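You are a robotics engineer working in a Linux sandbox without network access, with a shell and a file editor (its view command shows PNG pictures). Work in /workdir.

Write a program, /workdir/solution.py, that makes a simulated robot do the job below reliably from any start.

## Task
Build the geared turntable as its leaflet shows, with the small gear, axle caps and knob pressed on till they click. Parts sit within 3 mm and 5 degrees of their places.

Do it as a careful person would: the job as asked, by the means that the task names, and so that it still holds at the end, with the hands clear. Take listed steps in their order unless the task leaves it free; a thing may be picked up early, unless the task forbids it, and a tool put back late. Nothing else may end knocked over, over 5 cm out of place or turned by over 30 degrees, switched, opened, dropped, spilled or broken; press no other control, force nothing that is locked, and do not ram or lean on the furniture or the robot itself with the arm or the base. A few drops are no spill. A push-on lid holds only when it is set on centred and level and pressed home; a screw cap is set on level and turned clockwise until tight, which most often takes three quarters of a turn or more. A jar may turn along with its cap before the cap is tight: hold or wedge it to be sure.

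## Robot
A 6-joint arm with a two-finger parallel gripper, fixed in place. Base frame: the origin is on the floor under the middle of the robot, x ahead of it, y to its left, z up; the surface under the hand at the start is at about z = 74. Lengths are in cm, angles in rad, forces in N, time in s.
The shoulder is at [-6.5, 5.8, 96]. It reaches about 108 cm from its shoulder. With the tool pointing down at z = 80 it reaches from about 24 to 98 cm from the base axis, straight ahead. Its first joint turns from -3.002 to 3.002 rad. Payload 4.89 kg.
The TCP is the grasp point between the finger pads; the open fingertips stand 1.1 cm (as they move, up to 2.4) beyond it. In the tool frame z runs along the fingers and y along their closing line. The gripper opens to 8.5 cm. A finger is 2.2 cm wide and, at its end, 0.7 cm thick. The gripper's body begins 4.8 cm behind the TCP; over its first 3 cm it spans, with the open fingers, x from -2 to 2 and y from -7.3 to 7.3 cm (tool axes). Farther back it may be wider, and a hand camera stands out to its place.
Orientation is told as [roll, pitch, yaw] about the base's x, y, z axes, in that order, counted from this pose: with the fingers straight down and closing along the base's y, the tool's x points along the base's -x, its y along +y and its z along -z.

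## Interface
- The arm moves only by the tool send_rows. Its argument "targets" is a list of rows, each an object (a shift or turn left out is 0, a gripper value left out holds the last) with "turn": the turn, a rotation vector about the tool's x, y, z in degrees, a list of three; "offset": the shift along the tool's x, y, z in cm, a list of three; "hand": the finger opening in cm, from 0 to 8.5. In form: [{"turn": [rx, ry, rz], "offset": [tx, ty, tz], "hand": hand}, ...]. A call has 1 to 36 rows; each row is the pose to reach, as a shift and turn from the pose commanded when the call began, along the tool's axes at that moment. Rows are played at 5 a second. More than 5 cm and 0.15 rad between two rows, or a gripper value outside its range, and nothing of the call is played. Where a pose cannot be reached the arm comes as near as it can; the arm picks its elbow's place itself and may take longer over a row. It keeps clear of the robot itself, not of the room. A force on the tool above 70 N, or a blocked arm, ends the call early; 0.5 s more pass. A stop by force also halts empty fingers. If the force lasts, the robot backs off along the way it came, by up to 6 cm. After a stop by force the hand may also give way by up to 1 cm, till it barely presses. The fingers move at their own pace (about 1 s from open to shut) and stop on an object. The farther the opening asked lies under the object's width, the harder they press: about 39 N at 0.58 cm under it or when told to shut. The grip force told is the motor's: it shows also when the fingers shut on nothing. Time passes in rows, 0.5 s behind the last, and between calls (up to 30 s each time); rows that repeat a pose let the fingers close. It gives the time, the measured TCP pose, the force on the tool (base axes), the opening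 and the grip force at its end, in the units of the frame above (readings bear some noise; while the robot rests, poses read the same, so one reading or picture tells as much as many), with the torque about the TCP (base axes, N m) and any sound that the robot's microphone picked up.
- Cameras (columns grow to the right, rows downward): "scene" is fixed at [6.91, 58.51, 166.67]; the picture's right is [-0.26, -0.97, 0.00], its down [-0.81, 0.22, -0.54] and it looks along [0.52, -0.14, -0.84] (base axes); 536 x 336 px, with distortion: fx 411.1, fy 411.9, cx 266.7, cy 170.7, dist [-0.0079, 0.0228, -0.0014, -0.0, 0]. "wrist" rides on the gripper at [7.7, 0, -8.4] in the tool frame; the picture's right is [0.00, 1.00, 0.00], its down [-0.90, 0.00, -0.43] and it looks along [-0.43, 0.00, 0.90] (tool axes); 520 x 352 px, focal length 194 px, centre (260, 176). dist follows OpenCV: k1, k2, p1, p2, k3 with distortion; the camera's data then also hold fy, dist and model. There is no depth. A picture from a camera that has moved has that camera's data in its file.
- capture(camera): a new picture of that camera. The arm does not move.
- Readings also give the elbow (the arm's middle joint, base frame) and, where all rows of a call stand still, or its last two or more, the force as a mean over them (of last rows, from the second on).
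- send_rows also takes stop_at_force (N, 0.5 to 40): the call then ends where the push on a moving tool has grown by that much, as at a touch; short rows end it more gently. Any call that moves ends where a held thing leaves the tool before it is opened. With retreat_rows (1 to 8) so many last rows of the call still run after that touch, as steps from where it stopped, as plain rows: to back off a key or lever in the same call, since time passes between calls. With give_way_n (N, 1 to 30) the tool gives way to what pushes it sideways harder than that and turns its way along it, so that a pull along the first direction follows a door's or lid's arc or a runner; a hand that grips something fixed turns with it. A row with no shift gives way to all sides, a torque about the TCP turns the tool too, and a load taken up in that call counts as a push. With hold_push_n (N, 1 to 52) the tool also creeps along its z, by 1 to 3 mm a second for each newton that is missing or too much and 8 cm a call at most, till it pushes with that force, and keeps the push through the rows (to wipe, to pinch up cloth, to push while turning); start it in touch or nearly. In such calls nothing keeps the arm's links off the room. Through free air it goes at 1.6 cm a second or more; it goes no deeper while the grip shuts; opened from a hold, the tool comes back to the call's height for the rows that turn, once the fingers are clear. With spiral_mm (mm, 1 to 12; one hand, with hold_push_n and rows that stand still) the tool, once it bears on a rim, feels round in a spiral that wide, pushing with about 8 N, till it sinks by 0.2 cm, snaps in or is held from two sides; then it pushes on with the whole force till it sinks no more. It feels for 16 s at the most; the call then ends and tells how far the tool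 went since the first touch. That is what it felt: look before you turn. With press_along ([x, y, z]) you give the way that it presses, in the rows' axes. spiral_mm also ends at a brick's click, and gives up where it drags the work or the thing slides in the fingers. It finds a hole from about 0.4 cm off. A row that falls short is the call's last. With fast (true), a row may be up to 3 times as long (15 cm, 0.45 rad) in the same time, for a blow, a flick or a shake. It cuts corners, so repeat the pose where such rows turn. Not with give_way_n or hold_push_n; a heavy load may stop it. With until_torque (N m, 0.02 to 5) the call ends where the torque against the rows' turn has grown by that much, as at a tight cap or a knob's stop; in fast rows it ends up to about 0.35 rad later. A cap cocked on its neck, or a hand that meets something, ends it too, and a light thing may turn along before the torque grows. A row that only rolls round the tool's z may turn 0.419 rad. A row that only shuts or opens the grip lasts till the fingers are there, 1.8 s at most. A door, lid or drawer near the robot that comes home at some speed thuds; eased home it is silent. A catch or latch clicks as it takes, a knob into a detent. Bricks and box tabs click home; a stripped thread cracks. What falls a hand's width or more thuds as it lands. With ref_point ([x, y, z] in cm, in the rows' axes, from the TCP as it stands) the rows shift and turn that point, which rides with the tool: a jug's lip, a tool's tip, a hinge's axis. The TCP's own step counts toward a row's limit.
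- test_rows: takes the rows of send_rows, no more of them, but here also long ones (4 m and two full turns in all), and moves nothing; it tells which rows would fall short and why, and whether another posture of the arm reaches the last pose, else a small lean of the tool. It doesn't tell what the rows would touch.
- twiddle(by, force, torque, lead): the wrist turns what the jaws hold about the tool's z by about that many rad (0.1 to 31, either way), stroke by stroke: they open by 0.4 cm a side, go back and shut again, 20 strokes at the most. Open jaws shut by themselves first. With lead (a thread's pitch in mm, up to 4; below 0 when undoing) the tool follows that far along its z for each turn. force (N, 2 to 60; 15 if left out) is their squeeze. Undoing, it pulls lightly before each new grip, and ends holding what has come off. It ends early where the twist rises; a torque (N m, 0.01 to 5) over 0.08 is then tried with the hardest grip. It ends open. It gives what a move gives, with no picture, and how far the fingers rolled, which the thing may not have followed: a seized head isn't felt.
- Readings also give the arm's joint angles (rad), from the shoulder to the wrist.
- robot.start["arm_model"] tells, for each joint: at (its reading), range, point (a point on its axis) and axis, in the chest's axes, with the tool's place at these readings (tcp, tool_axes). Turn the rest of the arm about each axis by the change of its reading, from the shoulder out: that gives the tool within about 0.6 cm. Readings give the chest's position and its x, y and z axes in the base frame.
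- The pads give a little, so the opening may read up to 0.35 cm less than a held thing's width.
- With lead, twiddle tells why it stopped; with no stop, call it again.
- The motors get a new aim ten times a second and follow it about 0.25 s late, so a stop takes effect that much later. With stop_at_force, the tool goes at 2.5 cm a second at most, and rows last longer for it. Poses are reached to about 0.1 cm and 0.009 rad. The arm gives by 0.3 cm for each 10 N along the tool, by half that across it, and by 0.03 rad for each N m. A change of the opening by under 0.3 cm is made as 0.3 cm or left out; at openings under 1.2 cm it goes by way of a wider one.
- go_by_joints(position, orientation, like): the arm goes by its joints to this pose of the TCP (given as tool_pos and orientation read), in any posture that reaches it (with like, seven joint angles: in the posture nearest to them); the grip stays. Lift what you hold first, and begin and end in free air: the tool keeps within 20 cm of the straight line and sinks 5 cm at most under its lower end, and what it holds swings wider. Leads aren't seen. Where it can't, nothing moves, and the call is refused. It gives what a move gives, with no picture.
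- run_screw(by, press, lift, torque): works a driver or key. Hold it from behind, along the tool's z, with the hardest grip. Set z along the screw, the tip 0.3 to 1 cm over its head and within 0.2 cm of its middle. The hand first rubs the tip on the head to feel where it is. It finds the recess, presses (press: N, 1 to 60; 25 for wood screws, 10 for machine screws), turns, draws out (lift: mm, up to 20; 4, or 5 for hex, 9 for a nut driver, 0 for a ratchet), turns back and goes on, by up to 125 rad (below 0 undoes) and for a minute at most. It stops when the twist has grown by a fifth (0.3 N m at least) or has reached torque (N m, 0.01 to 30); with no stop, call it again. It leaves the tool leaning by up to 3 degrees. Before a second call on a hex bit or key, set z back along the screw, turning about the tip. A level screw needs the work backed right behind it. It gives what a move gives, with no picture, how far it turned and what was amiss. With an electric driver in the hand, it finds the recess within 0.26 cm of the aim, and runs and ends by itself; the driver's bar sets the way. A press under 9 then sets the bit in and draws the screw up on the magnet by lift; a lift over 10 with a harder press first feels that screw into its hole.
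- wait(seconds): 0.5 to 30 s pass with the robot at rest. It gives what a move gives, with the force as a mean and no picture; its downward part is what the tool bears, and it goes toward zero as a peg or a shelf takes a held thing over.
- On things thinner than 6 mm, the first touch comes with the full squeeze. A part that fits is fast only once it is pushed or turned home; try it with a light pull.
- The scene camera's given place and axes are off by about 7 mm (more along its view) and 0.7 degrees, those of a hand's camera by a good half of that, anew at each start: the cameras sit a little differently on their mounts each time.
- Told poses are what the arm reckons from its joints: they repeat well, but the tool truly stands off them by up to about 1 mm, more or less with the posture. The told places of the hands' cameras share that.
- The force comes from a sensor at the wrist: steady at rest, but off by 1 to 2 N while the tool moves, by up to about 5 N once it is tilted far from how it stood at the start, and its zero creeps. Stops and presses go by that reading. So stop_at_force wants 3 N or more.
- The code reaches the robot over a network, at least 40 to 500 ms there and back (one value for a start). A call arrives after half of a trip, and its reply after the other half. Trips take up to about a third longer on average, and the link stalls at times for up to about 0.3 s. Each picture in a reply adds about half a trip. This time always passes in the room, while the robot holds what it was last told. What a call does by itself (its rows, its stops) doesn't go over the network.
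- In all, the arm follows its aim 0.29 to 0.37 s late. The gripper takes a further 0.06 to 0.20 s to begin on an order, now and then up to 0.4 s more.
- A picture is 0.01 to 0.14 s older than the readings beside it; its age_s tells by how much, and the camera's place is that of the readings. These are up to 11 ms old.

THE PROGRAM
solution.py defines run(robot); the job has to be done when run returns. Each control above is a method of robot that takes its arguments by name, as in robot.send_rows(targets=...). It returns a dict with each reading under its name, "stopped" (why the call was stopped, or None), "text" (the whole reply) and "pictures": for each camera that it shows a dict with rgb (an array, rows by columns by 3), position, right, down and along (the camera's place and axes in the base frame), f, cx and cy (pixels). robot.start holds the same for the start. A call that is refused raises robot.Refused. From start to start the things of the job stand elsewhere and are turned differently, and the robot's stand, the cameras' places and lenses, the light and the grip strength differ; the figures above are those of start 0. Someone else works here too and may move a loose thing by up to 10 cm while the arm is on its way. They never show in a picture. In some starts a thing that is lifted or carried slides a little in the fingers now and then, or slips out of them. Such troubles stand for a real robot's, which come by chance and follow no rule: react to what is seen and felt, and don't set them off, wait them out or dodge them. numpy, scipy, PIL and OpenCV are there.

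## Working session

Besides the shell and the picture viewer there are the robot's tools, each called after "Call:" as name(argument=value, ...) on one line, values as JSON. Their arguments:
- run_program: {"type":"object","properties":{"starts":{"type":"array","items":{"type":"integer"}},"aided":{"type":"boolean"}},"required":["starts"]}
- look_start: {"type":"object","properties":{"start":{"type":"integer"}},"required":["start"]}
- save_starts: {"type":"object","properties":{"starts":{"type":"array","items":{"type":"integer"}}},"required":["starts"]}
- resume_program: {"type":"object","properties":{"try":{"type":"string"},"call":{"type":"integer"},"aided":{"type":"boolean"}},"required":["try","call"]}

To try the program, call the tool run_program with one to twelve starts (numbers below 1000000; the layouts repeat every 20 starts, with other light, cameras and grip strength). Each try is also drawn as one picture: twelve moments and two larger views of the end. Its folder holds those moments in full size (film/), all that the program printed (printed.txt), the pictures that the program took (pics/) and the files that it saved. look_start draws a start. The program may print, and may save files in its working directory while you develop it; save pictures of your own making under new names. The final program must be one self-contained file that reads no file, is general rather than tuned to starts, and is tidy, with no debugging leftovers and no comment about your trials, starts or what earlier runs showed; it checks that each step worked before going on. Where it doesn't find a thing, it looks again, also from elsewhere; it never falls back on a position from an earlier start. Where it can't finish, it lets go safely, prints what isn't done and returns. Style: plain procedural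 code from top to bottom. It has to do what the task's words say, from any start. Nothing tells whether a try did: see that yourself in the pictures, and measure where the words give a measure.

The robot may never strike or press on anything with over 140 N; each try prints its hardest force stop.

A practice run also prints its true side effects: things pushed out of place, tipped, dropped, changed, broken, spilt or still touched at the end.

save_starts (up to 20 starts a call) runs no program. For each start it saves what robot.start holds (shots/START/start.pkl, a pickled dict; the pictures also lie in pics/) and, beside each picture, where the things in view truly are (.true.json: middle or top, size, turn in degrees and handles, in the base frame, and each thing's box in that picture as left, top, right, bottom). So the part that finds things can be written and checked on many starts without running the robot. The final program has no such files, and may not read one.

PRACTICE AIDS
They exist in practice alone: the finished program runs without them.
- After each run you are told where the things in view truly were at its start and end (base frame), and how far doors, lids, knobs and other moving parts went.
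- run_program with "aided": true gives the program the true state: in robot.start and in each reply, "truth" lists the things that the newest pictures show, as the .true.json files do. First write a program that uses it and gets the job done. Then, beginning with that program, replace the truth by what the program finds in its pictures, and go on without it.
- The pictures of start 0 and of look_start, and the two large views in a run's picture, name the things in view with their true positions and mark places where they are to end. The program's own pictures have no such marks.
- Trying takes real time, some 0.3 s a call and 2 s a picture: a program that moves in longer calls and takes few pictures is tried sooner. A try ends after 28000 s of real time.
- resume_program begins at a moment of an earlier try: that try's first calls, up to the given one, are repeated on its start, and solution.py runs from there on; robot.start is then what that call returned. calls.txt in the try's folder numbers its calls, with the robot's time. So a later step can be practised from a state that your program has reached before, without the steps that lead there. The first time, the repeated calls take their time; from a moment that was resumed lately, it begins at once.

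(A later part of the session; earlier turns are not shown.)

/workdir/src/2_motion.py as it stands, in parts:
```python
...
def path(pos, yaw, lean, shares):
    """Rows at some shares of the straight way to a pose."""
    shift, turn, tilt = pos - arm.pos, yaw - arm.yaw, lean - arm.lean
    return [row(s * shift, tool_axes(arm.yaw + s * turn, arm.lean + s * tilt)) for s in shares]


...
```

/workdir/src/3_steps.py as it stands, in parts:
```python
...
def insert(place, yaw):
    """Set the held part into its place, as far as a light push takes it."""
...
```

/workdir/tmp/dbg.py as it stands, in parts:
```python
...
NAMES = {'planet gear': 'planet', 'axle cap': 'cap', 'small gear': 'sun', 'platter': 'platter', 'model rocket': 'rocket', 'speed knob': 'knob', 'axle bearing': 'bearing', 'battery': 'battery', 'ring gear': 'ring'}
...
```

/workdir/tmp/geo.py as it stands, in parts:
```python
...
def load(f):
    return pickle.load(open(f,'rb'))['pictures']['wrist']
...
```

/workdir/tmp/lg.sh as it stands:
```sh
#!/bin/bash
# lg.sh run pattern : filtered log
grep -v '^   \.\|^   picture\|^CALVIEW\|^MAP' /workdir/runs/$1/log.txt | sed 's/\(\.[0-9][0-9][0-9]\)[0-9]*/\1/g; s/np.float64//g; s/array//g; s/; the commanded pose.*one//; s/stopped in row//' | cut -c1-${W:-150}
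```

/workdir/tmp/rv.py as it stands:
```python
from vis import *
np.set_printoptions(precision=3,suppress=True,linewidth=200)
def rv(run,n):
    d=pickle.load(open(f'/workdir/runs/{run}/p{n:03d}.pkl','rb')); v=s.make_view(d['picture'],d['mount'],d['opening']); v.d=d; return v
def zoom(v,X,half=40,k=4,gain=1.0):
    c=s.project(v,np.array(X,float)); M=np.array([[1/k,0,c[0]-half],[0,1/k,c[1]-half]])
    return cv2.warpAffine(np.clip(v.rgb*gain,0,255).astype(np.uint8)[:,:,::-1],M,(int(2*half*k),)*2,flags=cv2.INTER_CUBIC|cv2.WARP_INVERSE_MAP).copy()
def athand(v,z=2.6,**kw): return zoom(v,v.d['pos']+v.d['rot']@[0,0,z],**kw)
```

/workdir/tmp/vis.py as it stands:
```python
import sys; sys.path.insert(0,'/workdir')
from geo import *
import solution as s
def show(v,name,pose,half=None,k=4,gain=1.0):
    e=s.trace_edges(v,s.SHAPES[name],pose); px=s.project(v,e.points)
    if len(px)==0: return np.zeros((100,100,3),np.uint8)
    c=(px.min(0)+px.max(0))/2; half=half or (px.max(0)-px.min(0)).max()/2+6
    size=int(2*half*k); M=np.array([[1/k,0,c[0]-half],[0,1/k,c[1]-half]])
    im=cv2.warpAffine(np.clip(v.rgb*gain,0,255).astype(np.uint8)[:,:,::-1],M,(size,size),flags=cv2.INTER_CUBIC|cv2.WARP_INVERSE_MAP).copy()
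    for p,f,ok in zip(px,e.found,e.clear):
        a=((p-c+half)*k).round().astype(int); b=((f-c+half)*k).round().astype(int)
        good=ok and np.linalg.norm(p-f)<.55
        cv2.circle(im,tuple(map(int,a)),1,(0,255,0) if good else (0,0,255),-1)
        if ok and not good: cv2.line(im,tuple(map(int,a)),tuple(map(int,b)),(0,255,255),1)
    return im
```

Call:
run_program(starts=[1052,1043,1057,1056,1046,1000,1010,1045,1051,1038], aided=true)

```text
start 1052: the program ran to its end; ended at 768 s after 383 calls; force stops 0; side effects: none; picture: runs/027_start1052/film.png
truly, at the start (base frame, cm): turntable base middle [59.5, 13.6, 76.8], turned 105.0 degrees; battery middle [81.4, 43.9, 76.0], turned -7.0 degrees; axle bearing middle [48.2, 27.2, 74.3], turned 82.0 degrees; planet gear middle [77.4, 22.9, 74.5], turned 107.0 degrees; axle bearing middle [39.2, 59.4, 74.3], turned 92.0 degrees; planet gear middle [69.6, 38.6, 74.5], turned -151.0 degrees; axle bearing middle [62.1, 61.7, 74.3], turned -76.0 degrees; planet gear middle [49.9, 40.2, 74.5], turned -179.0 degrees; ring gear middle [95.7, 8.0, 75.5], turned -54.0 degrees; platter middle [90.4, 29.6, 75.3], turned -42.0 degrees; model rocket middle [55.4, 47.8, 78.2], turned -117.0 degrees; axle cap middle [72.4, 46.0, 74.5], turned -165.0 degrees; axle cap middle [53.0, 54.1, 74.5], turned -20.0 degrees; axle cap middle [52.0, 30.2, 74.5], turned 124.0 degrees; small gear middle [48.6, 51.1, 75.0], turned 119.0 degrees; speed knob middle [80.1, 15.3, 74.9], turned -55.0 degrees
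truly, at the end (base frame, cm): turntable base middle [59.2, 13.7, 76.8], turned 106.0 degrees; battery middle [53.7, 20.8, 78.0], turned 17.0 degrees; ring gear middle [60.2, 10.4, 79.1], turned -93.0 degrees; platter middle [60.2, 10.4, 81.3], turned -51.0 degrees; model rocket middle [60.2, 10.3, 85.4], turned -151.0 degrees; speed knob middle [61.4, 23.0, 78.7], turned -45.0 degrees
bearing: it does not stand where it was seen
The turntable is built.

start 1043: the program ran to its end; ended at 779 s after 353 calls; force stops 0; side effects: none; picture: runs/027_start1043/film.png
truly, at the start (base frame, cm): turntable base middle [44.9, 36.3, 76.8], turned -129.0 degrees; battery middle [71.3, 12.1, 76.0], turned -113.0 degrees; axle bearing middle [26.0, 40.8, 74.3], turned -79.0 degrees; planet gear middle [54.0, 52.6, 74.5], turned 45.0 degrees; axle bearing middle [64.2, 30.7, 74.3], turned 134.0 degrees; planet gear middle [40.2, 58.0, 74.5], turned -66.0 degrees; axle bearing middle [32.1, 73.7, 74.3], turned 27.0 degrees; planet gear middle [38.0, 68.2, 74.5], turned 142.0 degrees; ring gear middle [94.2, 25.7, 75.5], turned 61.0 degrees; platter middle [76.7, 40.4, 75.3], turned 130.0 degrees; model rocket middle [55.4, 23.3, 78.2], turned 120.0 degrees; axle cap middle [54.3, 71.2, 74.5], turned -7.0 degrees; axle cap middle [28.3, 30.2, 74.5], turned -156.0 degrees; axle cap middle [20.9, 45.5, 74.5], turned 77.0 degrees; small gear middle [35.3, 52.9, 75.0], turned 105.0 degrees; speed knob middle [84.8, 11.8, 74.9], turned -20.0 degrees
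truly, at the end (base frame, cm): turntable base middle [44.9, 36.0, 76.8], turned -130.0 degrees; battery middle [42.2, 27.5, 78.0], turned -40.0 degrees; ring gear middle [47.2, 38.8, 79.1], turned 68.0 degrees; platter middle [47.2, 38.9, 81.3], turned 144.0 degrees; model rocket middle [47.2, 38.8, 85.4], turned 139.0 degrees; speed knob middle [36.0, 32.6, 78.7], turned 18.0 degrees
The turntable is built.

start 1057: the program ran to its end; ended at 699 s after 366 calls; force stops 0; side effects: none; picture: runs/027_start1057/film.png
truly, at the start (base frame, cm): turntable base middle [30.0, -50.2, 76.8], turned -21.0 degrees; battery middle [37.5, -70.3, 76.0], turned 69.0 degrees; axle bearing middle [81.4, -39.3, 74.3], turned -19.0 degrees; planet gear middle [77.5, -50.8, 74.5], turned -41.0 degrees; axle bearing middle [48.2, -39.6, 74.3], turned -173.0 degrees; planet gear middle [58.8, -44.6, 74.5], turned -48.0 degrees; axle bearing middle [63.0, -67.4, 74.3], turned -91.0 degrees; planet gear middle [57.9, -55.2, 74.5], turned -4.0 degrees; ring gear middle [12.9, -71.2, 75.5], turned -24.0 degrees; platter middle [51.0, -74.3, 75.3], turned -131.0 degrees; model rocket middle [74.1, -40.5, 78.2], turned -148.0 degrees; axle cap middle [68.6, -44.2, 74.5], turned 109.0 degrees; axle cap middle [54.4, -37.5, 74.5], turned -175.0 degrees; axle cap middle [54.5, -49.1, 74.5], turned -161.0 degrees; small gear middle [66.8, -28.2, 75.0], turned -94.0 degrees; speed knob middle [43.3, -41.2, 74.9], turned 31.0 degrees
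truly, at the end (base frame, cm): turntable base middle [30.0, -50.2, 76.8], turned -21.0 degrees; battery middle [38.9, -50.1, 78.0], turned 68.0 degrees; ring gear middle [26.7, -49.1, 79.1], turned -3.0 degrees; platter middle [26.6, -49.1, 81.3], turned -140.0 degrees; model rocket middle [26.6, -49.0, 85.4], turned 176.0 degrees; speed knob middle [36.0, -57.6, 78.7], turned 3.0 degrees
battery: it does not stand where it was seen
The turntable is built.

start 1056: the program ran to its end; ended at 636 s after 360 calls; force stops 0; side effects: none; picture: runs/027_start1056/film.png
truly, at the start (base frame, cm): turntable base middle [52.7, 34.3, 76.8], turned -45.0 degrees; battery middle [58.8, 15.5, 76.0], turned 123.0 degrees; axle bearing middle [38.8, 60.1, 74.3], turned 145.0 degrees; planet gear middle [64.9, 52.8, 74.5], turned -51.0 degrees; axle bearing middle [41.2, 48.6, 74.3], turned -89.0 degrees; planet gear middle [35.4, 52.4, 74.5], turned -50.0 degrees; axle bearing middle [47.0, 56.7, 74.3], turned 158.0 degrees; planet gear middle [25.2, 58.2, 74.5], turned 75.0 degrees; ring gear middle [93.6, 21.2, 75.5], turned 36.0 degrees; platter middle [77.0, 36.9, 75.3], turned -55.0 degrees; model rocket middle [65.3, 24.4, 78.2], turned 83.0 degrees; axle cap middle [36.9, 72.0, 74.5], turned -37.0 degrees; axle cap middle [36.3, 19.3, 74.5], turned -60.0 degrees; axle cap middle [35.9, 29.0, 74.5], turned 22.0 degrees; small gear middle [42.8, 25.9, 75.0], turned -105.0 degrees; speed knob middle [50.7, 15.7, 74.9], turned -68.0 degrees
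truly, at the end (base frame, cm): turntable base middle [52.7, 34.3, 76.8], turned -45.0 degrees; battery middle [61.0, 30.9, 78.0], turned 135.0 degrees; ring gear middle [50.3, 36.8, 79.1], turned 48.0 degrees; platter middle [50.3, 36.7, 81.3], turned -43.0 degrees; model rocket middle [50.3, 36.7, 85.4], turned 108.0 degrees; speed knob middle [55.3, 25.2, 78.7], turned -59.0 degrees; turntable leaflet middle [80.2, 66.2, 87.3], turned -41.0 degrees
The turntable is built.

start 1046: the program ran to its end; ended at 655 s after 359 calls; force stops 0; side effects: none; picture: runs/027_start1046/film.png
truly, at the start (base frame, cm): turntable base middle [62.9, 17.0, 76.8], turned 143.0 degrees; battery middle [85.9, 16.4, 76.0], turned -158.0 degrees; axle bearing middle [32.3, 30.3, 74.3], turned 140.0 degrees; planet gear middle [54.6, 40.3, 74.5], turned 104.0 degrees; axle bearing middle [72.7, 42.8, 74.3], turned -51.0 degrees; planet gear middle [48.8, 31.9, 74.5], turned -130.0 degrees; axle bearing middle [44.7, 51.5, 74.3], turned -98.0 degrees; planet gear middle [49.5, 61.3, 74.5], turned -99.0 degrees; ring gear middle [83.8, -5.8, 75.5], turned 100.0 degrees; platter middle [81.4, 30.8, 75.3], turned -155.0 degrees; model rocket middle [52.5, 51.1, 78.2], turned 178.0 degrees; axle cap middle [34.1, 24.2, 74.5], turned 91.0 degrees; axle cap middle [41.5, 58.3, 74.5], turned -133.0 degrees; small gear middle [67.6, 51.5, 75.0], turned 171.0 degrees; speed knob middle [65.9, 35.4, 74.9], turned 55.0 degrees
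truly, at the end (base frame, cm): turntable base middle [62.8, 16.9, 76.8], turned 143.0 degrees; battery middle [54.1, 19.2, 78.0], turned -127.0 degrees; ring gear middle [65.4, 14.9, 79.1], turned 117.0 degrees; platter middle [65.3, 14.9, 81.3], turned -162.0 degrees; model rocket middle [65.3, 14.8, 85.3], turned 145.0 degrees; speed knob middle [58.9, 25.6, 78.7], turned 46.0 degrees
knob: it does not stand where it was seen
The turntable is built.

start 1000: the program ran to its end; ended at 838 s after 443 calls; force stops 1, the hardest at 70 N; side effects: none; picture: runs/027_start1000/film.png
truly, at the start (base frame, cm): turntable base middle [62.7, 40.0, 76.8], turned -42.0 degrees; battery middle [50.8, 27.8, 76.0], turned -162.0 degrees; axle bearing middle [36.4, 58.2, 74.3], turned -94.0 degrees; planet gear middle [63.7, 69.5, 74.5], turned -37.0 degrees; axle bearing middle [55.6, 56.3, 74.3], turned 27.0 degrees; planet gear middle [45.0, 66.2, 74.5], turned -72.0 degrees; axle bearing middle [50.6, 75.1, 74.3], turned -136.0 degrees; planet gear middle [41.3, 43.2, 74.5], turned 168.0 degrees; ring gear middle [90.1, 11.0, 75.5], turned -103.0 degrees; platter middle [79.9, 48.7, 75.3], turned -48.0 degrees; model rocket middle [93.3, 39.5, 78.2], turned -84.0 degrees; axle cap middle [67.8, 63.2, 74.5], turned -83.0 degrees; axle cap middle [39.0, 35.7, 74.5], turned -139.0 degrees; axle cap middle [40.4, 62.1, 74.5], turned -103.0 degrees; small gear middle [30.6, 47.2, 75.0], turned 75.0 degrees; speed knob middle [62.5, 21.9, 74.9], turned -42.0 degrees
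truly, at the end (base frame, cm): turntable base middle [62.7, 40.0, 76.8], turned -42.0 degrees; battery middle [71.1, 37.0, 78.0], turned -131.0 degrees; ring gear middle [60.2, 42.3, 79.1], turned -76.0 degrees; platter middle [60.2, 42.2, 81.3], turned -42.0 degrees; model rocket middle [60.2, 42.3, 85.4], turned -69.0 degrees; speed knob middle [65.8, 31.1, 78.7], turned -35.0 degrees; turntable leaflet middle [89.3, 67.7, 87.3], turned -47.0 degrees
battery: it slid between the fingers
bearing: it slipped out of the fingers
The turntable is built.

start 1010: the program ran to its end; ended at 726 s after 371 calls; force stops 0; side effects: none; picture: runs/027_start1010/film.png
truly, at the start (base frame, cm): turntable base middle [61.5, 30.2, 76.8], turned -48.0 degrees; battery middle [75.5, 20.5, 76.0], turned 78.0 degrees; axle bearing middle [54.4, 16.5, 74.3], turned 103.0 degrees; planet gear middle [43.9, 37.3, 74.5], turned 142.0 degrees; axle bearing middle [35.9, 47.6, 74.3], turned 30.0 degrees; planet gear middle [26.7, 31.8, 74.5], turned -119.0 degrees; axle bearing middle [51.9, 46.2, 74.3], turned 57.0 degrees; planet gear middle [36.4, 61.8, 74.5], turned 85.0 degrees; ring gear middle [82.0, -0.4, 75.5], turned 114.0 degrees; platter middle [82.6, 35.7, 75.3], turned 126.0 degrees; model rocket middle [95.9, 26.1, 78.2], turned 37.0 degrees; axle cap middle [74.9, 43.9, 74.5], turned -119.0 degrees; axle cap middle [62.9, 47.8, 74.5], turned 22.0 degrees; axle cap middle [18.7, 49.0, 74.5], turned -135.0 degrees; small gear middle [21.4, 44.8, 75.0], turned 47.0 degrees; speed knob middle [86.1, 15.2, 74.9], turned -45.0 degrees
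truly, at the end (base frame, cm): turntable base middle [61.4, 30.2, 76.8], turned -47.0 degrees; battery middle [69.5, 26.4, 78.0], turned 133.0 degrees; ring gear middle [59.1, 32.8, 79.1], turned 143.0 degrees; platter middle [59.2, 32.8, 81.3], turned 133.0 degrees; model rocket middle [59.1, 32.8, 85.4], turned 51.0 degrees; speed knob middle [63.7, 21.0, 78.7], turned -35.0 degrees; turntable leaflet middle [81.2, 66.8, 87.3], turned -47.0 degrees
The turntable is built.

start 1045: the program ran to its end; ended at 844 s after 450 calls; force stops 0; side effects: none; picture: runs/027_start1045/film.png
truly, at the start (base frame, cm): turntable base middle [71.5, 7.0, 76.8], turned -90.0 degrees; battery middle [95.5, 3.0, 76.0], turned -122.0 degrees; axle bearing middle [91.4, 21.2, 74.3], turned -160.0 degrees; planet gear middle [85.5, 34.7, 74.5], turned 54.0 degrees; axle bearing middle [75.4, 52.1, 74.3], turned 13.0 degrees; planet gear middle [60.0, 25.9, 74.5], turned -24.0 degrees; axle bearing middle [59.1, 7.0, 74.3], turned 162.0 degrees; planet gear middle [66.9, 49.7, 74.5], turned 146.0 degrees; ring gear middle [65.5, -30.2, 75.5], turned -39.0 degrees; platter middle [93.4, -14.5, 75.3], turned 151.0 degrees; model rocket middle [61.8, 34.4, 78.2], turned -75.0 degrees; axle cap middle [96.4, 8.8, 74.5], turned -164.0 degrees; axle cap middle [69.9, 24.0, 74.5], turned -38.0 degrees; axle cap middle [72.8, 30.1, 74.5], turned 153.0 degrees; small gear middle [84.2, 48.6, 75.0], turned -118.0 degrees; speed knob middle [60.3, -7.1, 74.9], turned 100.0 degrees
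truly, at the end (base frame, cm): turntable base middle [74.3, 0.2, 76.8], turned -89.0 degrees; battery middle [77.8, -8.0, 78.0], turned -90.0 degrees; ring gear middle [74.2, 3.8, 79.1], turned -3.0 degrees; platter middle [74.3, 3.8, 81.3], turned 164.0 degrees; model rocket middle [74.3, 3.9, 85.4], turned -103.0 degrees; speed knob middle [69.8, -8.1, 78.7], turned 100.0 degrees; turntable leaflet middle [113.9, 19.0, 87.3], turned -94.0 degrees
ring: it slid between the fingers
ring: it slid between the fingers
The turntable is built.

start 1051: the program ran to its end; ended at 735 s after 363 calls; force stops 1, the hardest at 70 N; side effects: none; picture: runs/027_start1051/film.png
truly, at the start (base frame, cm): turntable base middle [62.9, 22.6, 76.8], turned -136.0 degrees; battery middle [63.7, 5.1, 76.0], turned -52.0 degrees; axle bearing middle [55.4, 59.7, 74.3], turned -48.0 degrees; planet gear middle [39.7, 37.9, 74.5], turned -179.0 degrees; axle bearing middle [60.5, 43.9, 74.3], turned -21.0 degrees; planet gear middle [51.6, 48.6, 74.5], turned 161.0 degrees; axle bearing middle [48.3, 32.3, 74.3], turned -36.0 degrees; planet gear middle [28.4, 56.7, 74.5], turned 55.0 degrees; ring gear middle [93.0, 14.6, 75.5], turned -128.0 degrees; platter middle [84.6, 36.3, 75.3], turned -50.0 degrees; model rocket middle [70.1, 44.3, 78.2], turned -23.0 degrees; axle cap middle [61.8, 39.4, 74.5], turned 45.0 degrees; axle cap middle [49.5, 57.0, 74.5], turned -50.0 degrees; axle cap middle [51.3, 64.3, 74.5], turned 16.0 degrees; small gear middle [36.3, 64.9, 75.0], turned 18.0 degrees; speed knob middle [52.7, 30.9, 74.9], turned -137.0 degrees
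truly, at the end (base frame, cm): turntable base middle [62.6, 22.6, 76.8], turned -136.0 degrees; battery middle [59.0, 14.4, 78.0], turned -47.0 degrees; ring gear middle [65.2, 25.1, 79.1], turned -88.0 degrees; platter middle [65.2, 25.1, 81.3], turned -52.0 degrees; model rocket middle [65.2, 25.1, 85.4], turned -34.0 degrees; speed knob middle [53.4, 20.1, 78.7], turned -126.0 degrees
The turntable is built.

start 1038: the program ran to its end; ended at 4422 s after 2170 calls; force stops 0; side effects: none; picture: runs/027_start1038/film.png
truly, at the start (base frame, cm): turntable base middle [56.4, 9.3, 76.8], turned -82.0 degrees; battery middle [72.6, 37.5, 76.0], turned 97.0 degrees; axle bearing middle [39.3, 29.6, 74.3], turned -102.0 degrees; planet gear middle [73.1, 22.1, 74.5], turned -47.0 degrees; axle bearing middle [65.5, 40.0, 74.3], turned 65.0 degrees; planet gear middle [48.0, 65.3, 74.5], turned 155.0 degrees; axle bearing middle [68.6, 58.7, 74.3], turned 70.0 degrees; planet gear middle [39.8, 56.8, 74.5], turned 137.0 degrees; ring gear middle [82.7, -2.0, 75.5], turned -4.0 degrees; platter middle [87.9, 27.6, 75.3], turned 33.0 degrees; model rocket middle [50.8, 55.3, 78.2], turned 164.0 degrees; axle cap middle [31.0, 36.6, 74.5], turned -141.0 degrees; axle cap middle [35.6, 37.4, 74.5], turned 105.0 degrees; axle cap middle [57.9, 60.7, 74.5], turned 143.0 degrees; small gear middle [25.0, 42.6, 75.0], turned -84.0 degrees; speed knob middle [65.9, 22.5, 74.9], turned 47.0 degrees
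truly, at the end (base frame, cm): turntable base middle [56.5, 9.4, 76.8], turned -83.0 degrees; battery middle [60.9, 1.6, 78.0], turned 97.0 degrees; planet gear middle [56.5, 9.2, 78.3], turned 8.0 degrees; planet gear middle [52.6, 14.3, 78.3], turned 67.0 degrees; planet gear middle [59.0, 15.2, 78.3], turned 109.0 degrees; ring gear middle [82.7, -2.0, 75.5], turned -4.0 degrees; platter middle [87.9, 27.6, 75.3], turned 33.0 degrees; model rocket middle [53.5, 61.9, 75.2], turned 113.0 degrees; axle cap middle [56.5, 9.2, 79.4], turned 143.0 degrees; axle cap middle [59.0, 15.1, 79.4], turned 124.0 degrees; small gear middle [56.0, 12.9, 78.7], turned -130.0 degrees; speed knob middle [53.0, 0.6, 78.7], turned 24.0 degrees; turntable leaflet middle [89.5, 60.1, 87.3], turned -43.0 degrees
knob: it slid between the fingers
bearing: it does not stand where it was seen
cap: it slipped out of the fingers
cap: it slipped out of the fingers
cap: it will not stand upright
cap: it will not stand upright
cap: it slipped out of the fingers
cap: it will not stand upright
cap: it will not stand upright
cap: it slipped out of the fingers
cap: it slipped out of the fingers
cap: it will not stand upright
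cap: it slipped out of the fingers
cap: it will not stand upright
cap: it will not stand upright
cap: it will not stand upright
cap: it will not stand upright
Not done: cap, ring, platter, rocket
```

```bash
cd /workdir; for r in 1000 1051; do echo == $r; grep -n -B6 -A5 "70 N\|above" runs/027_start$r/log.txt | cut -c1-230 | head -30; done
```

```text
== 1000
264-   . 329.2 [62.73, 39.78, 82.42] [0.005, -0.005, -0.511] F [-3.0, 0.7, 16.4] T [-0.01, -0.03, 0.0] w 1.25 0.0 {'mean force': [-3.27, 0.21, 13.92]}
265- PRESS 15 1.5900000000000034 None
266-   . 331.6 [62.7, 39.78, 82.38] [0.009, -0.011, -0.511] F [-2.1, -0.1, 24.3] T [0.01, -0.12, 0.01] w 1.25 0.1 {'mean force': [-2.52, -0.39, 22.82]}
267- PRESS 24 1.5499999999999972 None
268-   . 334.0 [62.72, 39.79, 81.1] [0.011, -0.011, -0.511] F [-1.3, 0.5, 24.4] T [-0.03, -0.01, 0.02] w 1.25 0.1 {'mean force': [-1.31, 0.32, 24.66]}
269- PRESS 33 0.269999999999996 None
270:   . 335.2 [62.71, 39.75, 80.75] [0.009, -0.009, -0.511] F [-0.4, 0.1, 0.4] T [-0.02, -0.05, 0.01] w 1.25 0.3 {'stopped': 'stopped in row 3: the force on the tool passed its limit at 70 N (the readings are from after the stop)
271- PRESS 42 -0.0799999999999983 None
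272:   . 336.8 [62.76, 39.77, 86.2] [0.0, -0.009, -0.511] F [-0.5, 0.5, -0.3] T [-0.05, -0.09, 0.0] w 1.25 0.0 {'stops so far': '1, the hardest at 70 N'}
273:   . 338.2 [66.25, 37.85, 86.14] [0.002, 0.0, -0.511] F [-0.5, 0.2, -0.8] T [-0.02, -0.06, 0.0] w 1.25 0.0 {'stops so far': '1, the hardest at 70 N'}
274-   picture 44 call 174
275- base [-0.005 -0.021 -0.019 -0.001] 0.9802955665024631
276- CHECK bearing [0.007 0.006 0.    0.   ] 0.8
277- TRUE [(array([0.06, 0.05]), -133.0, 0, np.float64(0.0), 78.1)]
278:   . 343.1 [37.15, 59.95, 88.19] [0.0, 0.003, 1.089] F [0.3, 0.2, -0.5] T [0.0, 0.03, 0.01] w 3.51 0.0 {'stops so far': '1, the hardest at 70 N'}
279-   picture 45 call 176
280-MAP bear(36,58) bear(51,75) bear(68,76) bear(78,66) cap(40,62) cap(68,63) cap(39,36) knob(27,25) plan(41,43) plan(64,69) plan(45,66) plat(80,49) ring(90,11) rock(93,40)
281-SEEK bearing [36.235 58.152 74.     0.   ] [36.363 58.102 74.     0.   ] True 0.7625
282-TAKE bearing [36.363 58.102 74.     0.   ] yaw 1.0892507911144023 lean 0.0 gap 2.0
283:   . 345.0 [36.39, 58.11, 86.25] [0.0, 0.002, 1.089] F [0.1, -0.2, -0.1] T [0.04, 0.0, 0.01] w 3.51 0.0 {'stops so far': '1, the hardest at 70 N'}
284:   . 349.4 [36.37, 58.1, 78.08] [0.0, 0.003, 1.089] F [-0.3, 0.0, 0.0] T [0.02, -0.04, 0.02] w 3.51 0.0 {'stops so far': '1, the hardest at 70 N'}
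285-   picture 46 call 179
286- near [-0.005  0.008  0.     0.   ] 0.9625
287:   . 350.9 [36.36, 58.1, 78.09] [-0.002, -0.005, 1.089] F [-0.3, 0.0, -0.3] T [0.01, -0.04, 0.0] w 3.51 0.0 {'stops so far': '1, the hardest at 70 N'}
288:   . 352.4 [36.37, 58.13, 76.53] [-0.002, -0.005, 1.089] F [-0.4, 0.1, -0.1] T [-0.01, -0.07, 0.01] w 3.51 0.0 {'stops so far': '1, the hardest at 70 N'}
289:   . 354.0 [36.37, 58.13, 76.54] [-0.002, -0.005, 1.089] F [-0.1, -0.1, 0.0] T [0.01, -0.05, 0.01] w 2.2 41.6 {'mean force': [-0.33, 0.02, -0.02], 'stops so far': '1, the hardest at 70 N'}
290-   picture 47 call 183
291- gripped [ 0.    -0.057  0.   ] 0.0 0.9 w 2.2
292:   . 356.2 [36.36, 58.11, 86.26] [-0.002, -0.005, 1.089] F [-0.7, -0.2, -0.8] T [0.03, -0.11, -0.02] w 2.2 41.6 {'stops so far': '1, the hardest at 70 N'}
293:   . 359.2 [62.17, 49.78, 86.14] [0.006, 0.002, 1.196] F [-0.9, 0.3, -0.3] T [-0.04, -0.15, -0.01] w 2.2 41.8 {'stops so far': '1, the hardest at 70 N'}
== 1051
226-   . 306.0 [68.9, 23.94, 82.52] [0.002, 0.003, -0.14] F [-1.1, 0.3, 14.2] T [-0.02, -0.02, 0.0] w 1.24 0.0 {'mean force': [-1.9, 0.15, 13.71]}
227- PRESS 15 1.6899999999999977 None
228-   . 308.5 [68.91, 23.95, 82.44] [0.0, 0.0, -0.14] F [-0.7, -0.6, 24.1] T [-0.08, 0.02, 0.0] w 1.24 0.7 {'mean force': [-1.73, -0.24, 22.51]}
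229- PRESS 24 1.6099999999999994 None
230-   . 310.9 [68.88, 23.92, 81.05] [0.002, -0.002, -0.14] F [-0.2, 0.3, 23.6] T [0.02, 0.01, 0.0] w 1.24 0.4 {'mean force': [-1.21, -0.86, 23.68]}
231- PRESS 33 0.21999999999999886 None
232:   . 312.1 [68.87, 23.94, 80.83] [0.0, 0.002, -0.14] F [-0.8, -1.1, 1.5] T [0.15, 0.01, 0.0] w 1.24 0.1 {'stopped': 'stopped in row 3: the force on the tool passed its limit at 70 N (the readings are from after the stop); the 
233- PRESS 42 0.0 None
234:   . 313.8 [68.92, 23.97, 86.16] [0.002, 0.002, -0.14] F [-0.1, -0.2, -0.8] T [0.05, 0.0, -0.01] w 1.24 0.1 {'stops so far': '1, the hardest at 70 N'}
235:   . 315.3 [72.85, 23.25, 86.21] [0.002, 0.002, -0.14] F [-0.1, 0.2, -0.3] T [-0.01, -0.01, 0.0] w 1.24 0.1 {'stops so far': '1, the hardest at 70 N'}
236-   picture 36 call 145
237- base [ 0.016 -0.001  0.005 -0.   ] 0.9865470852017937
238- CHECK bearing [0.026 0.008 0.    0.   ] 0.8375
239- TRUE [(array([0.03, 0.03]), -82.0, 0, np.float64(0.0), 78.1)]
240:   . 319.6 [56.46, 61.27, 88.05] [0.0, -0.003, 0.88] F [0.4, -0.7, -0.3] T [0.11, 0.05, 0.0] w 3.53 0.0 {'stops so far': '1, the hardest at 70 N'}
241-   picture 37 call 147
242-MAP bear(55,60) bear(76,46) bear(84,43) bear(79,34) bear(62,35) cap(62,39) cap(49,57) cap(51,64) knob(81,43) knob(80,42) knob(70,44) knob(69,-27) knob(75,45) plan(52,49) plan(40,38) plan(28,57) plat(85,36) rock(70,44)
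243-SEEK bearing [55.27  59.696 74.     0.   ] [55.335 59.694 74.     0.   ] True 0.75
244-TAKE bearing [55.335 59.694 74.     0.   ] yaw 0.8801277993086856 lean 0.0 gap 1.902699698943011
245:   . 321.8 [55.32, 59.73, 86.23] [-0.002, 0.006, 0.88] F [0.0, 0.6, 0.1] T [-0.06, 0.02, 0.0] w 3.53 0.1 {'stops so far': '1, the hardest at 70 N'}
246:   . 326.3 [55.4, 59.67, 78.14] [-0.002, 0.006, 0.88] F [0.0, -0.3, 0.7] T [0.07, 0.02, 0.0] w 3.53 0.1 {'stops so far': '1, the hardest at 70 N'}
247-   picture 38 call 150
248- near [-0.001 -0.006  0.     0.   ] 0.625
249:   . 327.9 [55.33, 59.7, 78.12] [0.0, -0.004, 0.879] F [-0.3, -1.2, 0.3] T [0.19, -0.04, 0.0] w 3.53 0.1 {'stops so far': '1, the hardest at 70 N'}
250:   . 329.6 [55.35, 59.68, 76.6] [0.0, -0.004, 0.879] F [-0.4, 0.1, -0.2] T [-0.01, -0.06, 0.01] w 3.53 0.1 {'stops so far': '1, the hardest at 70 N'}
251:   . 331.2 [55.34, 59.68, 76.6] [0.0, -0.004, 0.879] F [-0.4, 0.2, 0.1] T [0.0, -0.06, 0.0] w 2.17 44.8 {'mean force': [-0.27, 0.1, -0.23], 'stops so far': '1, the hardest at 70 N'}
252-   picture 39 call 154
253- gripped [ 0.017  0.047 -0.   ] 0.0 0.7 w 2.17
254:   . 333.7 [55.33, 59.67, 86.29] [0.0, -0.002, 0.879] F [-0.2, 0.0, -0.6] T [0.01, -0.02, -0.02] w 2.17 44.5 {'stops so far': '1, the hardest at 70 N'}
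255:   . 336.8 [64.47, 32.6, 86.3] [-0.003, 0.005, 1.583] F [0.1, 0.0, -0.3] T [0.01, 0.03, -0.01] w 2.17 44.4 {'stops so far': '1, the hardest at 70 N'}
```

```bash
cd /workdir && W=140 tmp/lg.sh 027_start1038 > tmp/l.txt; L=$(grep -n "SETBACK cap" tmp/l.txt | head -1 | cut -d: -f1); sed -n "$((L-6)),$((L+75))p" tmp/l.txt
```

```text
 CHECK cap [-0.016 -0.011  0.     0.   ] 0.770
 TRUE [(([-0.05, -0.01]), 142.0, 0, (0.0), 79.4)]
SEEK cap [30.991 36.587 74.     0.   ] [31.    36.621 74.     0.   ] True 1.0
TAKE cap [31.    36.621 74.     0.   ] yaw 0.971 lean 0.0 gap 2.0
 near [-0.005  0.016  0.     0.   ] 1.0
 gripped [ 0.039 -0.039  0.   ] 0.0 0.903 w 1.55
SETBACK cap it slipped out of the fingers
 base [ 0.005 -0.05   0.023 -0.001] 0.974
 base [-0.008  0.015  0.009  0.001] 0.975
SEEK cap [57.894 60.664 74.     0.   ] [57.887 60.712 74.     0.   ] True 0.958
TAKE cap [57.887 60.712 74.     0.   ] yaw 0.863 lean 0.0 gap 1.080
 near [ 0.021 -0.003  0.     0.   ] 1.0
 gripped [ 0.018 -0.03  -0.   ] 0.0 0.969 w 1.59
 in hand [-0.002  0.011 -0.   ] 0.0 0.969
 base [-0.022  0.017 -0.009 -0.001] 0.986
 aligned [ 0.046 -0.097  1.58  -5.178]
 LOWERED 0.529 None
 SPIRAL 0.120  3: it sank and bears again, or is held from two sides
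 ON TOP 0.100  7: the force on the tool changed by as much as was asked; the commanded pose now lies on the row's line, as far along as the 
 PRESS 15 0.049 None
 PRESS 24 -0.069 snap
 base [-0.024  0.068  0.01   0.004] 0.991
 CHECK cap [ 0.001 -0.007  0.     0.   ] 0.791
 TRUE [(([-0.03, -0.05]), 124.0, 0, (0.0), 79.4)]
 base [ 0.025 -0.03  -0.    -0.001] 0.974
 base [0.005 0.016 0.016 0.001] 0.978
STRAY cap [50.791 55.279 80.442] [0. 0. 1.] 0.606 3
 TRUE []
 flat False [50.224 54.822 74.     0.   ] 0.520 [ 0. -0.  1.]
RIGHT cap [50.791 55.279 82.522] 0.889 0.0 0.0 2.0
 gripped stray [-0.031  0.011  0.028] 2.07
 place cost 0.117
PUT DOWN cap [46. 52.] 0.915 0.0
STRAY cap [46.04  51.996 80.485] [0. 0. 1.] 0.697 3
 TRUE []
 flat False [45.644 51.396 74.     0.   ] 0.5 [ 0. -0.  1.]
RIGHT cap [46.04  51.996 82.565] 0.914 0.0 0.0 2.0
 gripped stray [ 0.01  -0.046  0.045] 2.04
 place cost 0.002
PUT DOWN cap [46. 52.] 0.915 0.0
STRAY cap [45.993 52.018 80.474] [0. 0. 1.] 0.675 3
 TRUE []
 flat False [45.606 51.414 74.     0.   ] 0.416 [ 0. -0.  1.]
RIGHT cap [45.993 52.018 82.554] 0.915 0.0 0.0 2.0
 gripped stray [-0.003 -0.018  0.016] 2.07
 place cost 0.000
PUT DOWN cap [46. 52.] 0.915 0.0
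STRAY cap [46.064 51.987 80.517] [0. 0. 1.] 0.637 3
 TRUE []
 flat False [45.675 51.46  74.     0.   ] 0.437 [0. 0. 1.]
RIGHT cap [46.064 51.987 82.597] 0.914 0.0 0.0 2.0
 gripped stray [ 0.046 -0.027  0.043] 2.04
 place cost 0.000
PUT DOWN cap [46. 52.] 0.915 0.0
STRAY cap [46.027 51.914 80.526] [ 0. -0. -1.] 0.603 3
 TRUE []
 flat False [45.63  51.402 74.     0.   ] 0.562 [0. 0. 1.]
RIGHT cap [46.027 51.914 82.606] 0.913 0.0 0.0 2.0
 gripped stray [-0.007  0.056 -0.016] 2.07
 place cost 0.004
PUT DOWN cap [46. 52.] 0.915 0.0
STRAY cap [46.067 52.065 80.486] [ 0. -0.  1.] 0.654 3
 TRUE []
 flat False [45.657 51.496 74.     0.   ] 0.5 [ 0. -0.  1.]
RIGHT cap [46.067 52.065 82.566] 0.914 0.0 0.0 2.0
 gripped stray [ 0.023 -0.025  0.024] 2.04
 place cost 0.001
PUT DOWN cap [46. 52.] 0.915 0.0
STRAY cap [46.055 51.984 80.503] [ 0. -0. -1.] 0.616 3
 TRUE []
 flat False [45.666 51.359 74.     0.   ] 0.541 [0. 0. 1.]
RIGHT cap [46.055 51.984 82.583] 0.914 0.0 0.0 2.0
 gripped stray [ 0.015 -0.034  0.017] 2.04
 place cost 0.001
PUT DOWN cap [46. 52.] 0.915 0.0
STRAY cap [46.056 52.08  80.488] [0. 0. 1.] 0.685 3
 TRUE []
 flat False [45.705 51.526 74.     0.   ] 0.562 [0. 0. 1.]
RIGHT cap [46.056 52.08  82.568] 0.915 0.0 0.0 2.0
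 gripped stray [ 0.004 -0.04   0.022] 2.04
 place cost 0.002
PUT DOWN cap [46. 52.] 0.915 0.0
```

```bash
cd /workdir && L=$(grep -n "SETBACK cap" runs/027_start1038/log.txt | head -1 | cut -d: -f1); sed -n "$((L-6)),$((L+14))p" runs/027_start1038/log.txt | cut -c1-250; cd tmp; python - <<'E'
import pickle,glob
seen={}
for f in sorted(glob.glob('/workdir/runs/027_start1038/p*.pkl')):
    n=int(f.split('/p')[-1][:-4])
    if n<70 or n>200: continue
    d=pickle.load(open(f,'rb'))
    for t in d['truth'] or []:
        if t['name']=='axle cap': seen.setdefault((tuple(round(x) for x in t['centre']),t['tilt']),[]).append(n)
for k,v in seen.items(): print(k,v[:6],len(v))
E
```

```text
   . 572.6 [31.03, 36.62, 76.62] [0.004, 0.005, 0.974] F [0.3, -0.2, 0.0] T [0.01, 0.06, -0.01] w 1.55 43.7 {'mean force': [0.3, -0.04, 0.17]}
   picture 75 call 292
 gripped [ 0.039 -0.039  0.   ] 0.0 0.9032258064516129 w 1.55
   . 574.6 [30.98, 36.68, 86.36] [-0.005, 0.007, 0.974] F [0.1, -0.1, 0.6] T [0.01, 0.01, 0.0] w 1.55 43.6 
   . 576.7 [47.31, 26.58, 86.3] [0.002, 0.0, 0.745] F [-0.1, -0.3, 0.5] T [0.0, 0.01, -0.01] w 0.0 35.3 {'stopped': 'stopped in row 7: the held thing left the tool; the commanded pose is now the measured one', 'heard': 'thud'}
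   . 578.2 [47.31, 26.58, 86.3] [0.0, 0.0, 0.745] F [-0.3, -0.3, 0.5] T [0.02, -0.02, -0.01] w 0.0 35.3 {'mean force': [-0.39, 0.09, 0.43], 'heard': 'thud'}
SETBACK cap it slipped out of the fingers
   . 579.8 [47.28, 26.57, 90.7] [0.0, 0.0, 0.745] F [0.2, -0.2, 0.2] T [0.04, 0.07, -0.04] w 0.0 35.6 
   . 581.1 [49.02, 27.66, 96.02] [-0.002, -0.002, 0.576] F [-0.4, -0.5, 0.1] T [0.06, -0.05, -0.02] w 0.0 35.4 
   picture 76 call 298
MAP bear(70,67) cap(58,61) knob(51,55) knob(97,39) knob(87,35) knob(82,32) knob(37,1) plat(88,28) ring(83,-2) rock(51,55)
   . 584.0 [58.39, 9.71, 91.37] [0.002, 0.0, 0.184] F [-0.1, -0.2, 0.5] T [0.03, 0.02, -0.03] w 0.0 35.5 
   picture 77 call 300
 base [ 0.005 -0.05   0.023 -0.001] 0.9745222929936306
   . 588.9 [55.98, 11.23, 91.53] [0.003, 0.002, 1.88] F [0.2, -0.4, -0.4] T [0.07, 0.04, -0.01] w 0.0 35.6 
   picture 78 call 302
 base [-0.008  0.015  0.009  0.001] 0.9750889679715302
   . 593.6 [59.28, 62.21, 88.26] [0.005, 0.002, 0.86] F [0.3, -0.2, 0.1] T [0.06, 0.07, -0.03] w 2.89 0.0 
   picture 79 call 304
MAP bear(75,62) bear(75,62) bear(77,60) bear(70,67) cap(58,61) knob(71,64) knob(97,39) knob(87,35) knob(82,32) knob(37,1) plat(88,28) ring(83,-2) rock(51,55)
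SEEK cap [57.894 60.664 74.     0.   ] [57.887 60.712 74.     0.   ] True 0.9583333333333334
((31, 37, 74), 0) [70, 71, 72, 73, 74, 75] 6
((36, 37, 74), 0) [70] 1
((57, 13, 84), 0) [71] 1
((56, 9, 79), 0) [72, 76, 77, 78, 82, 83] 14
((58, 61, 74), 0) [76, 79, 80, 81] 4
((62, 17, 84), 1) [82] 1
((59, 15, 79), 0) [83, 84, 85, 86, 87, 88] 11
```

```bash
cd /workdir/tmp; python - <<'E'
import pickle,glob
seen={}
for f in sorted(glob.glob('/workdir/runs/027_start1038/p*.pkl')):
    n=int(f.split('/p')[-1][:-4])
    if n<76: continue
    d=pickle.load(open(f,'rb'))
    for t in d['truth'] or []:
        if t['name']=='axle cap': seen.setdefault((tuple(round(x) for x in t['centre']),t['tilt']),[]).append(n)
for k,v in seen.items(): print(k,v[:6],len(v))
E
ls ../runs/027_start1038/film; python - <<'E'
from rv import *
ims=[cv2.cvtColor(rv('027_start1038',n).rgb.astype(np.uint8),cv2.COLOR_RGB2BGR) for n in (76,77,78,83)]
cv2.imwrite('o.png',np.vstack([np.hstack(ims[:2]),np.hstack(ims[2:])]))
E
```

```text
((56, 9, 79), 0) [76, 77, 78, 82, 83, 84] 35
((58, 61, 74), 0) [76, 79, 80, 81] 4
((62, 17, 84), 1) [82] 1
((59, 15, 79), 0) [83, 84, 85, 86, 87, 88] 17
00_0s.png
01_89s.png
02_228s.png
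03_455s.png
04_778s.png
05_1070s.png
06_1622s.png
07_2215s.png
08_2725s.png
09_3185s.png
10_3915s.png
11_4422s.png
```

View /workdir/tmp/o.png

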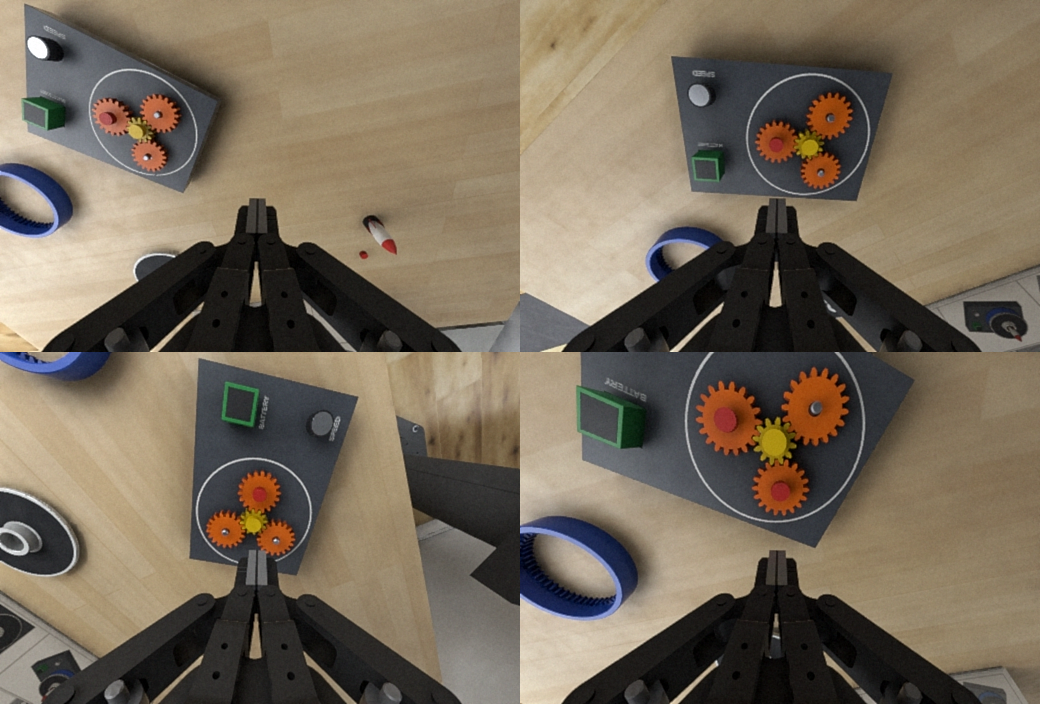

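View /workdir/runs/027_start1038/film.png

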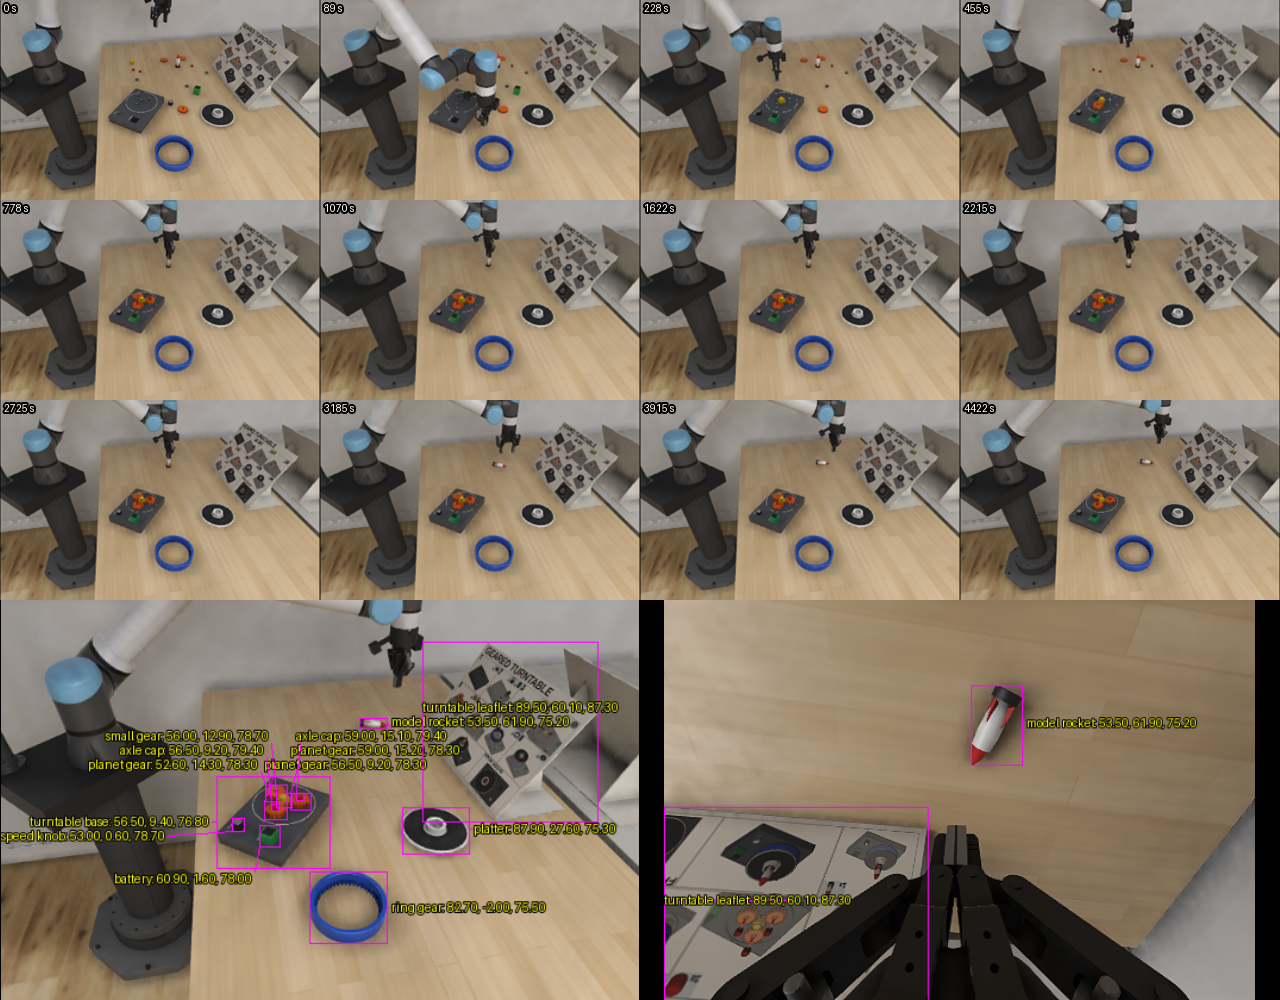

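```bash
cd /workdir/tmp; cat > t_roll.py <<'E'
import pickle,glob,re,numpy as np,sys
sys.path.insert(0,'/workdir'); import solution as s
out=[]
for log in sorted(glob.glob('/workdir/runs/0[12][0-9]_*/log.txt')):
    d=log[:-7]; L=open(log).read().split('\n'); last=0
    for i,l in enumerate(L):
        m=re.match(r'   picture (\d+)',l)
        if m: last=int(m.group(1))
        m=re.match(r'SETBACK (\w+) it slipped out',l)
        if not m or '1038' in d and last>100: continue
        kind=m.group(1)
        if kind not in('cap','bearing','knob','sun','planet'): continue
        own=[x for x in L[max(0,i-8):i] if x.startswith('OWN DROP')]
        pos=np.array(eval(re.search(r'\[.*?\]',L[i-1]).group()))
        def T(ns):
            r=[]
            for n in ns:
                try: r+=[t for t in pickle.load(open(f'{d}p{n:03d}.pkl','rb'))['truth'] or [] if s.NAMES.get(t['name'])==kind]
                except FileNotFoundError: pass
            return r
        before=T(range(1,last+1)); after=T(range(last+1,last+14))
        new=[t for t in after if all(np.linalg.norm(np.array(t['centre'])-b['centre'])>0.6 for b in before)]
        t=new[0] if new else None
        out.append((kind,bool(own),round(float(np.linalg.norm(t['centre'][:2]-pos[:2]))) if t else -1,t and t['tilt'],t and t['centre'][2],d.split('/')[-2],own[0].split()[-1] if own else ''))
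for kind in('cap','bearing','knob','sun','planet'):
    print(kind,'own:',' '.join(f"{o[2]}/{o[3]}{'d' if o[4] and o[4]>77 else ''}" for o in sorted([o for o in out if o[0]==kind and o[1]],key=lambda o:o[2])))
    print(kind,'natural:',[(o[2],o[3],o[4] and float(o[4]),o[5]) for o in out if o[0]==kind and not o[1]])
E
python t_roll.py
```

```text
cap own: 0/0d 0/0d 0/0d 1/0d 1/89d 1/85d 1/0d 2/86d 3/86d 3/90d 4/89 5/180 9/86 10/86 10/86 10/86 11/0 12/180 13/180 13/0 17/0 23/180 29/86
cap natural: [(8, 180, 78.1, '016_start2'), (18, 1, 84.3, '027_start1038')]
bearing own: 0/0d 0/0 0/0d 0/0d 0/0 0/0d 1/0d 1/180 1/180 1/90 1/0 1/0 1/0 2/0d 2/180 2/180 3/0 3/180 3/180 3/0d 4/0d 5/180d 7/180 8/180 10/0 10/0 11/0 47/0d 123/90
bearing natural: [(32, 0, 84.0, '018_start18'), (22, 179, 84.1, '019_start18'), (4, 180, 74.3, '019_start19'), (-1, None, None, '020_start3'), (2, 0, 77.9, '027_start1000')]
knob own: 0/0d 3/0d 3/180 3/90 4/86 8/60 9/180 12/86 13/86 14/0
knob natural: []
sun own: 0/0d 0/0d 1/131 1/0d 1/0 3/180d 3/180 5/180d 16/0 28/180
sun natural: []
planet own: 0/0 0/0d 0/0 0/28d 0/0 0/0 0/0 0/17d 1/0 1/0d 1/0 2/34d 2/0 2/40d 2/0d 2/0 3/0d 3/12d 5/0 5/180 5/0 6/180 6/90 6/90 7/180 10/180 33/0d
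planet natural: [(43, 0, 84.1, '016_start11'), (8, 0, 74.5, '016_start2'), (9, 0, 74.5, '021_start22'), (10, 0, 74.5, '022_start30')]
```

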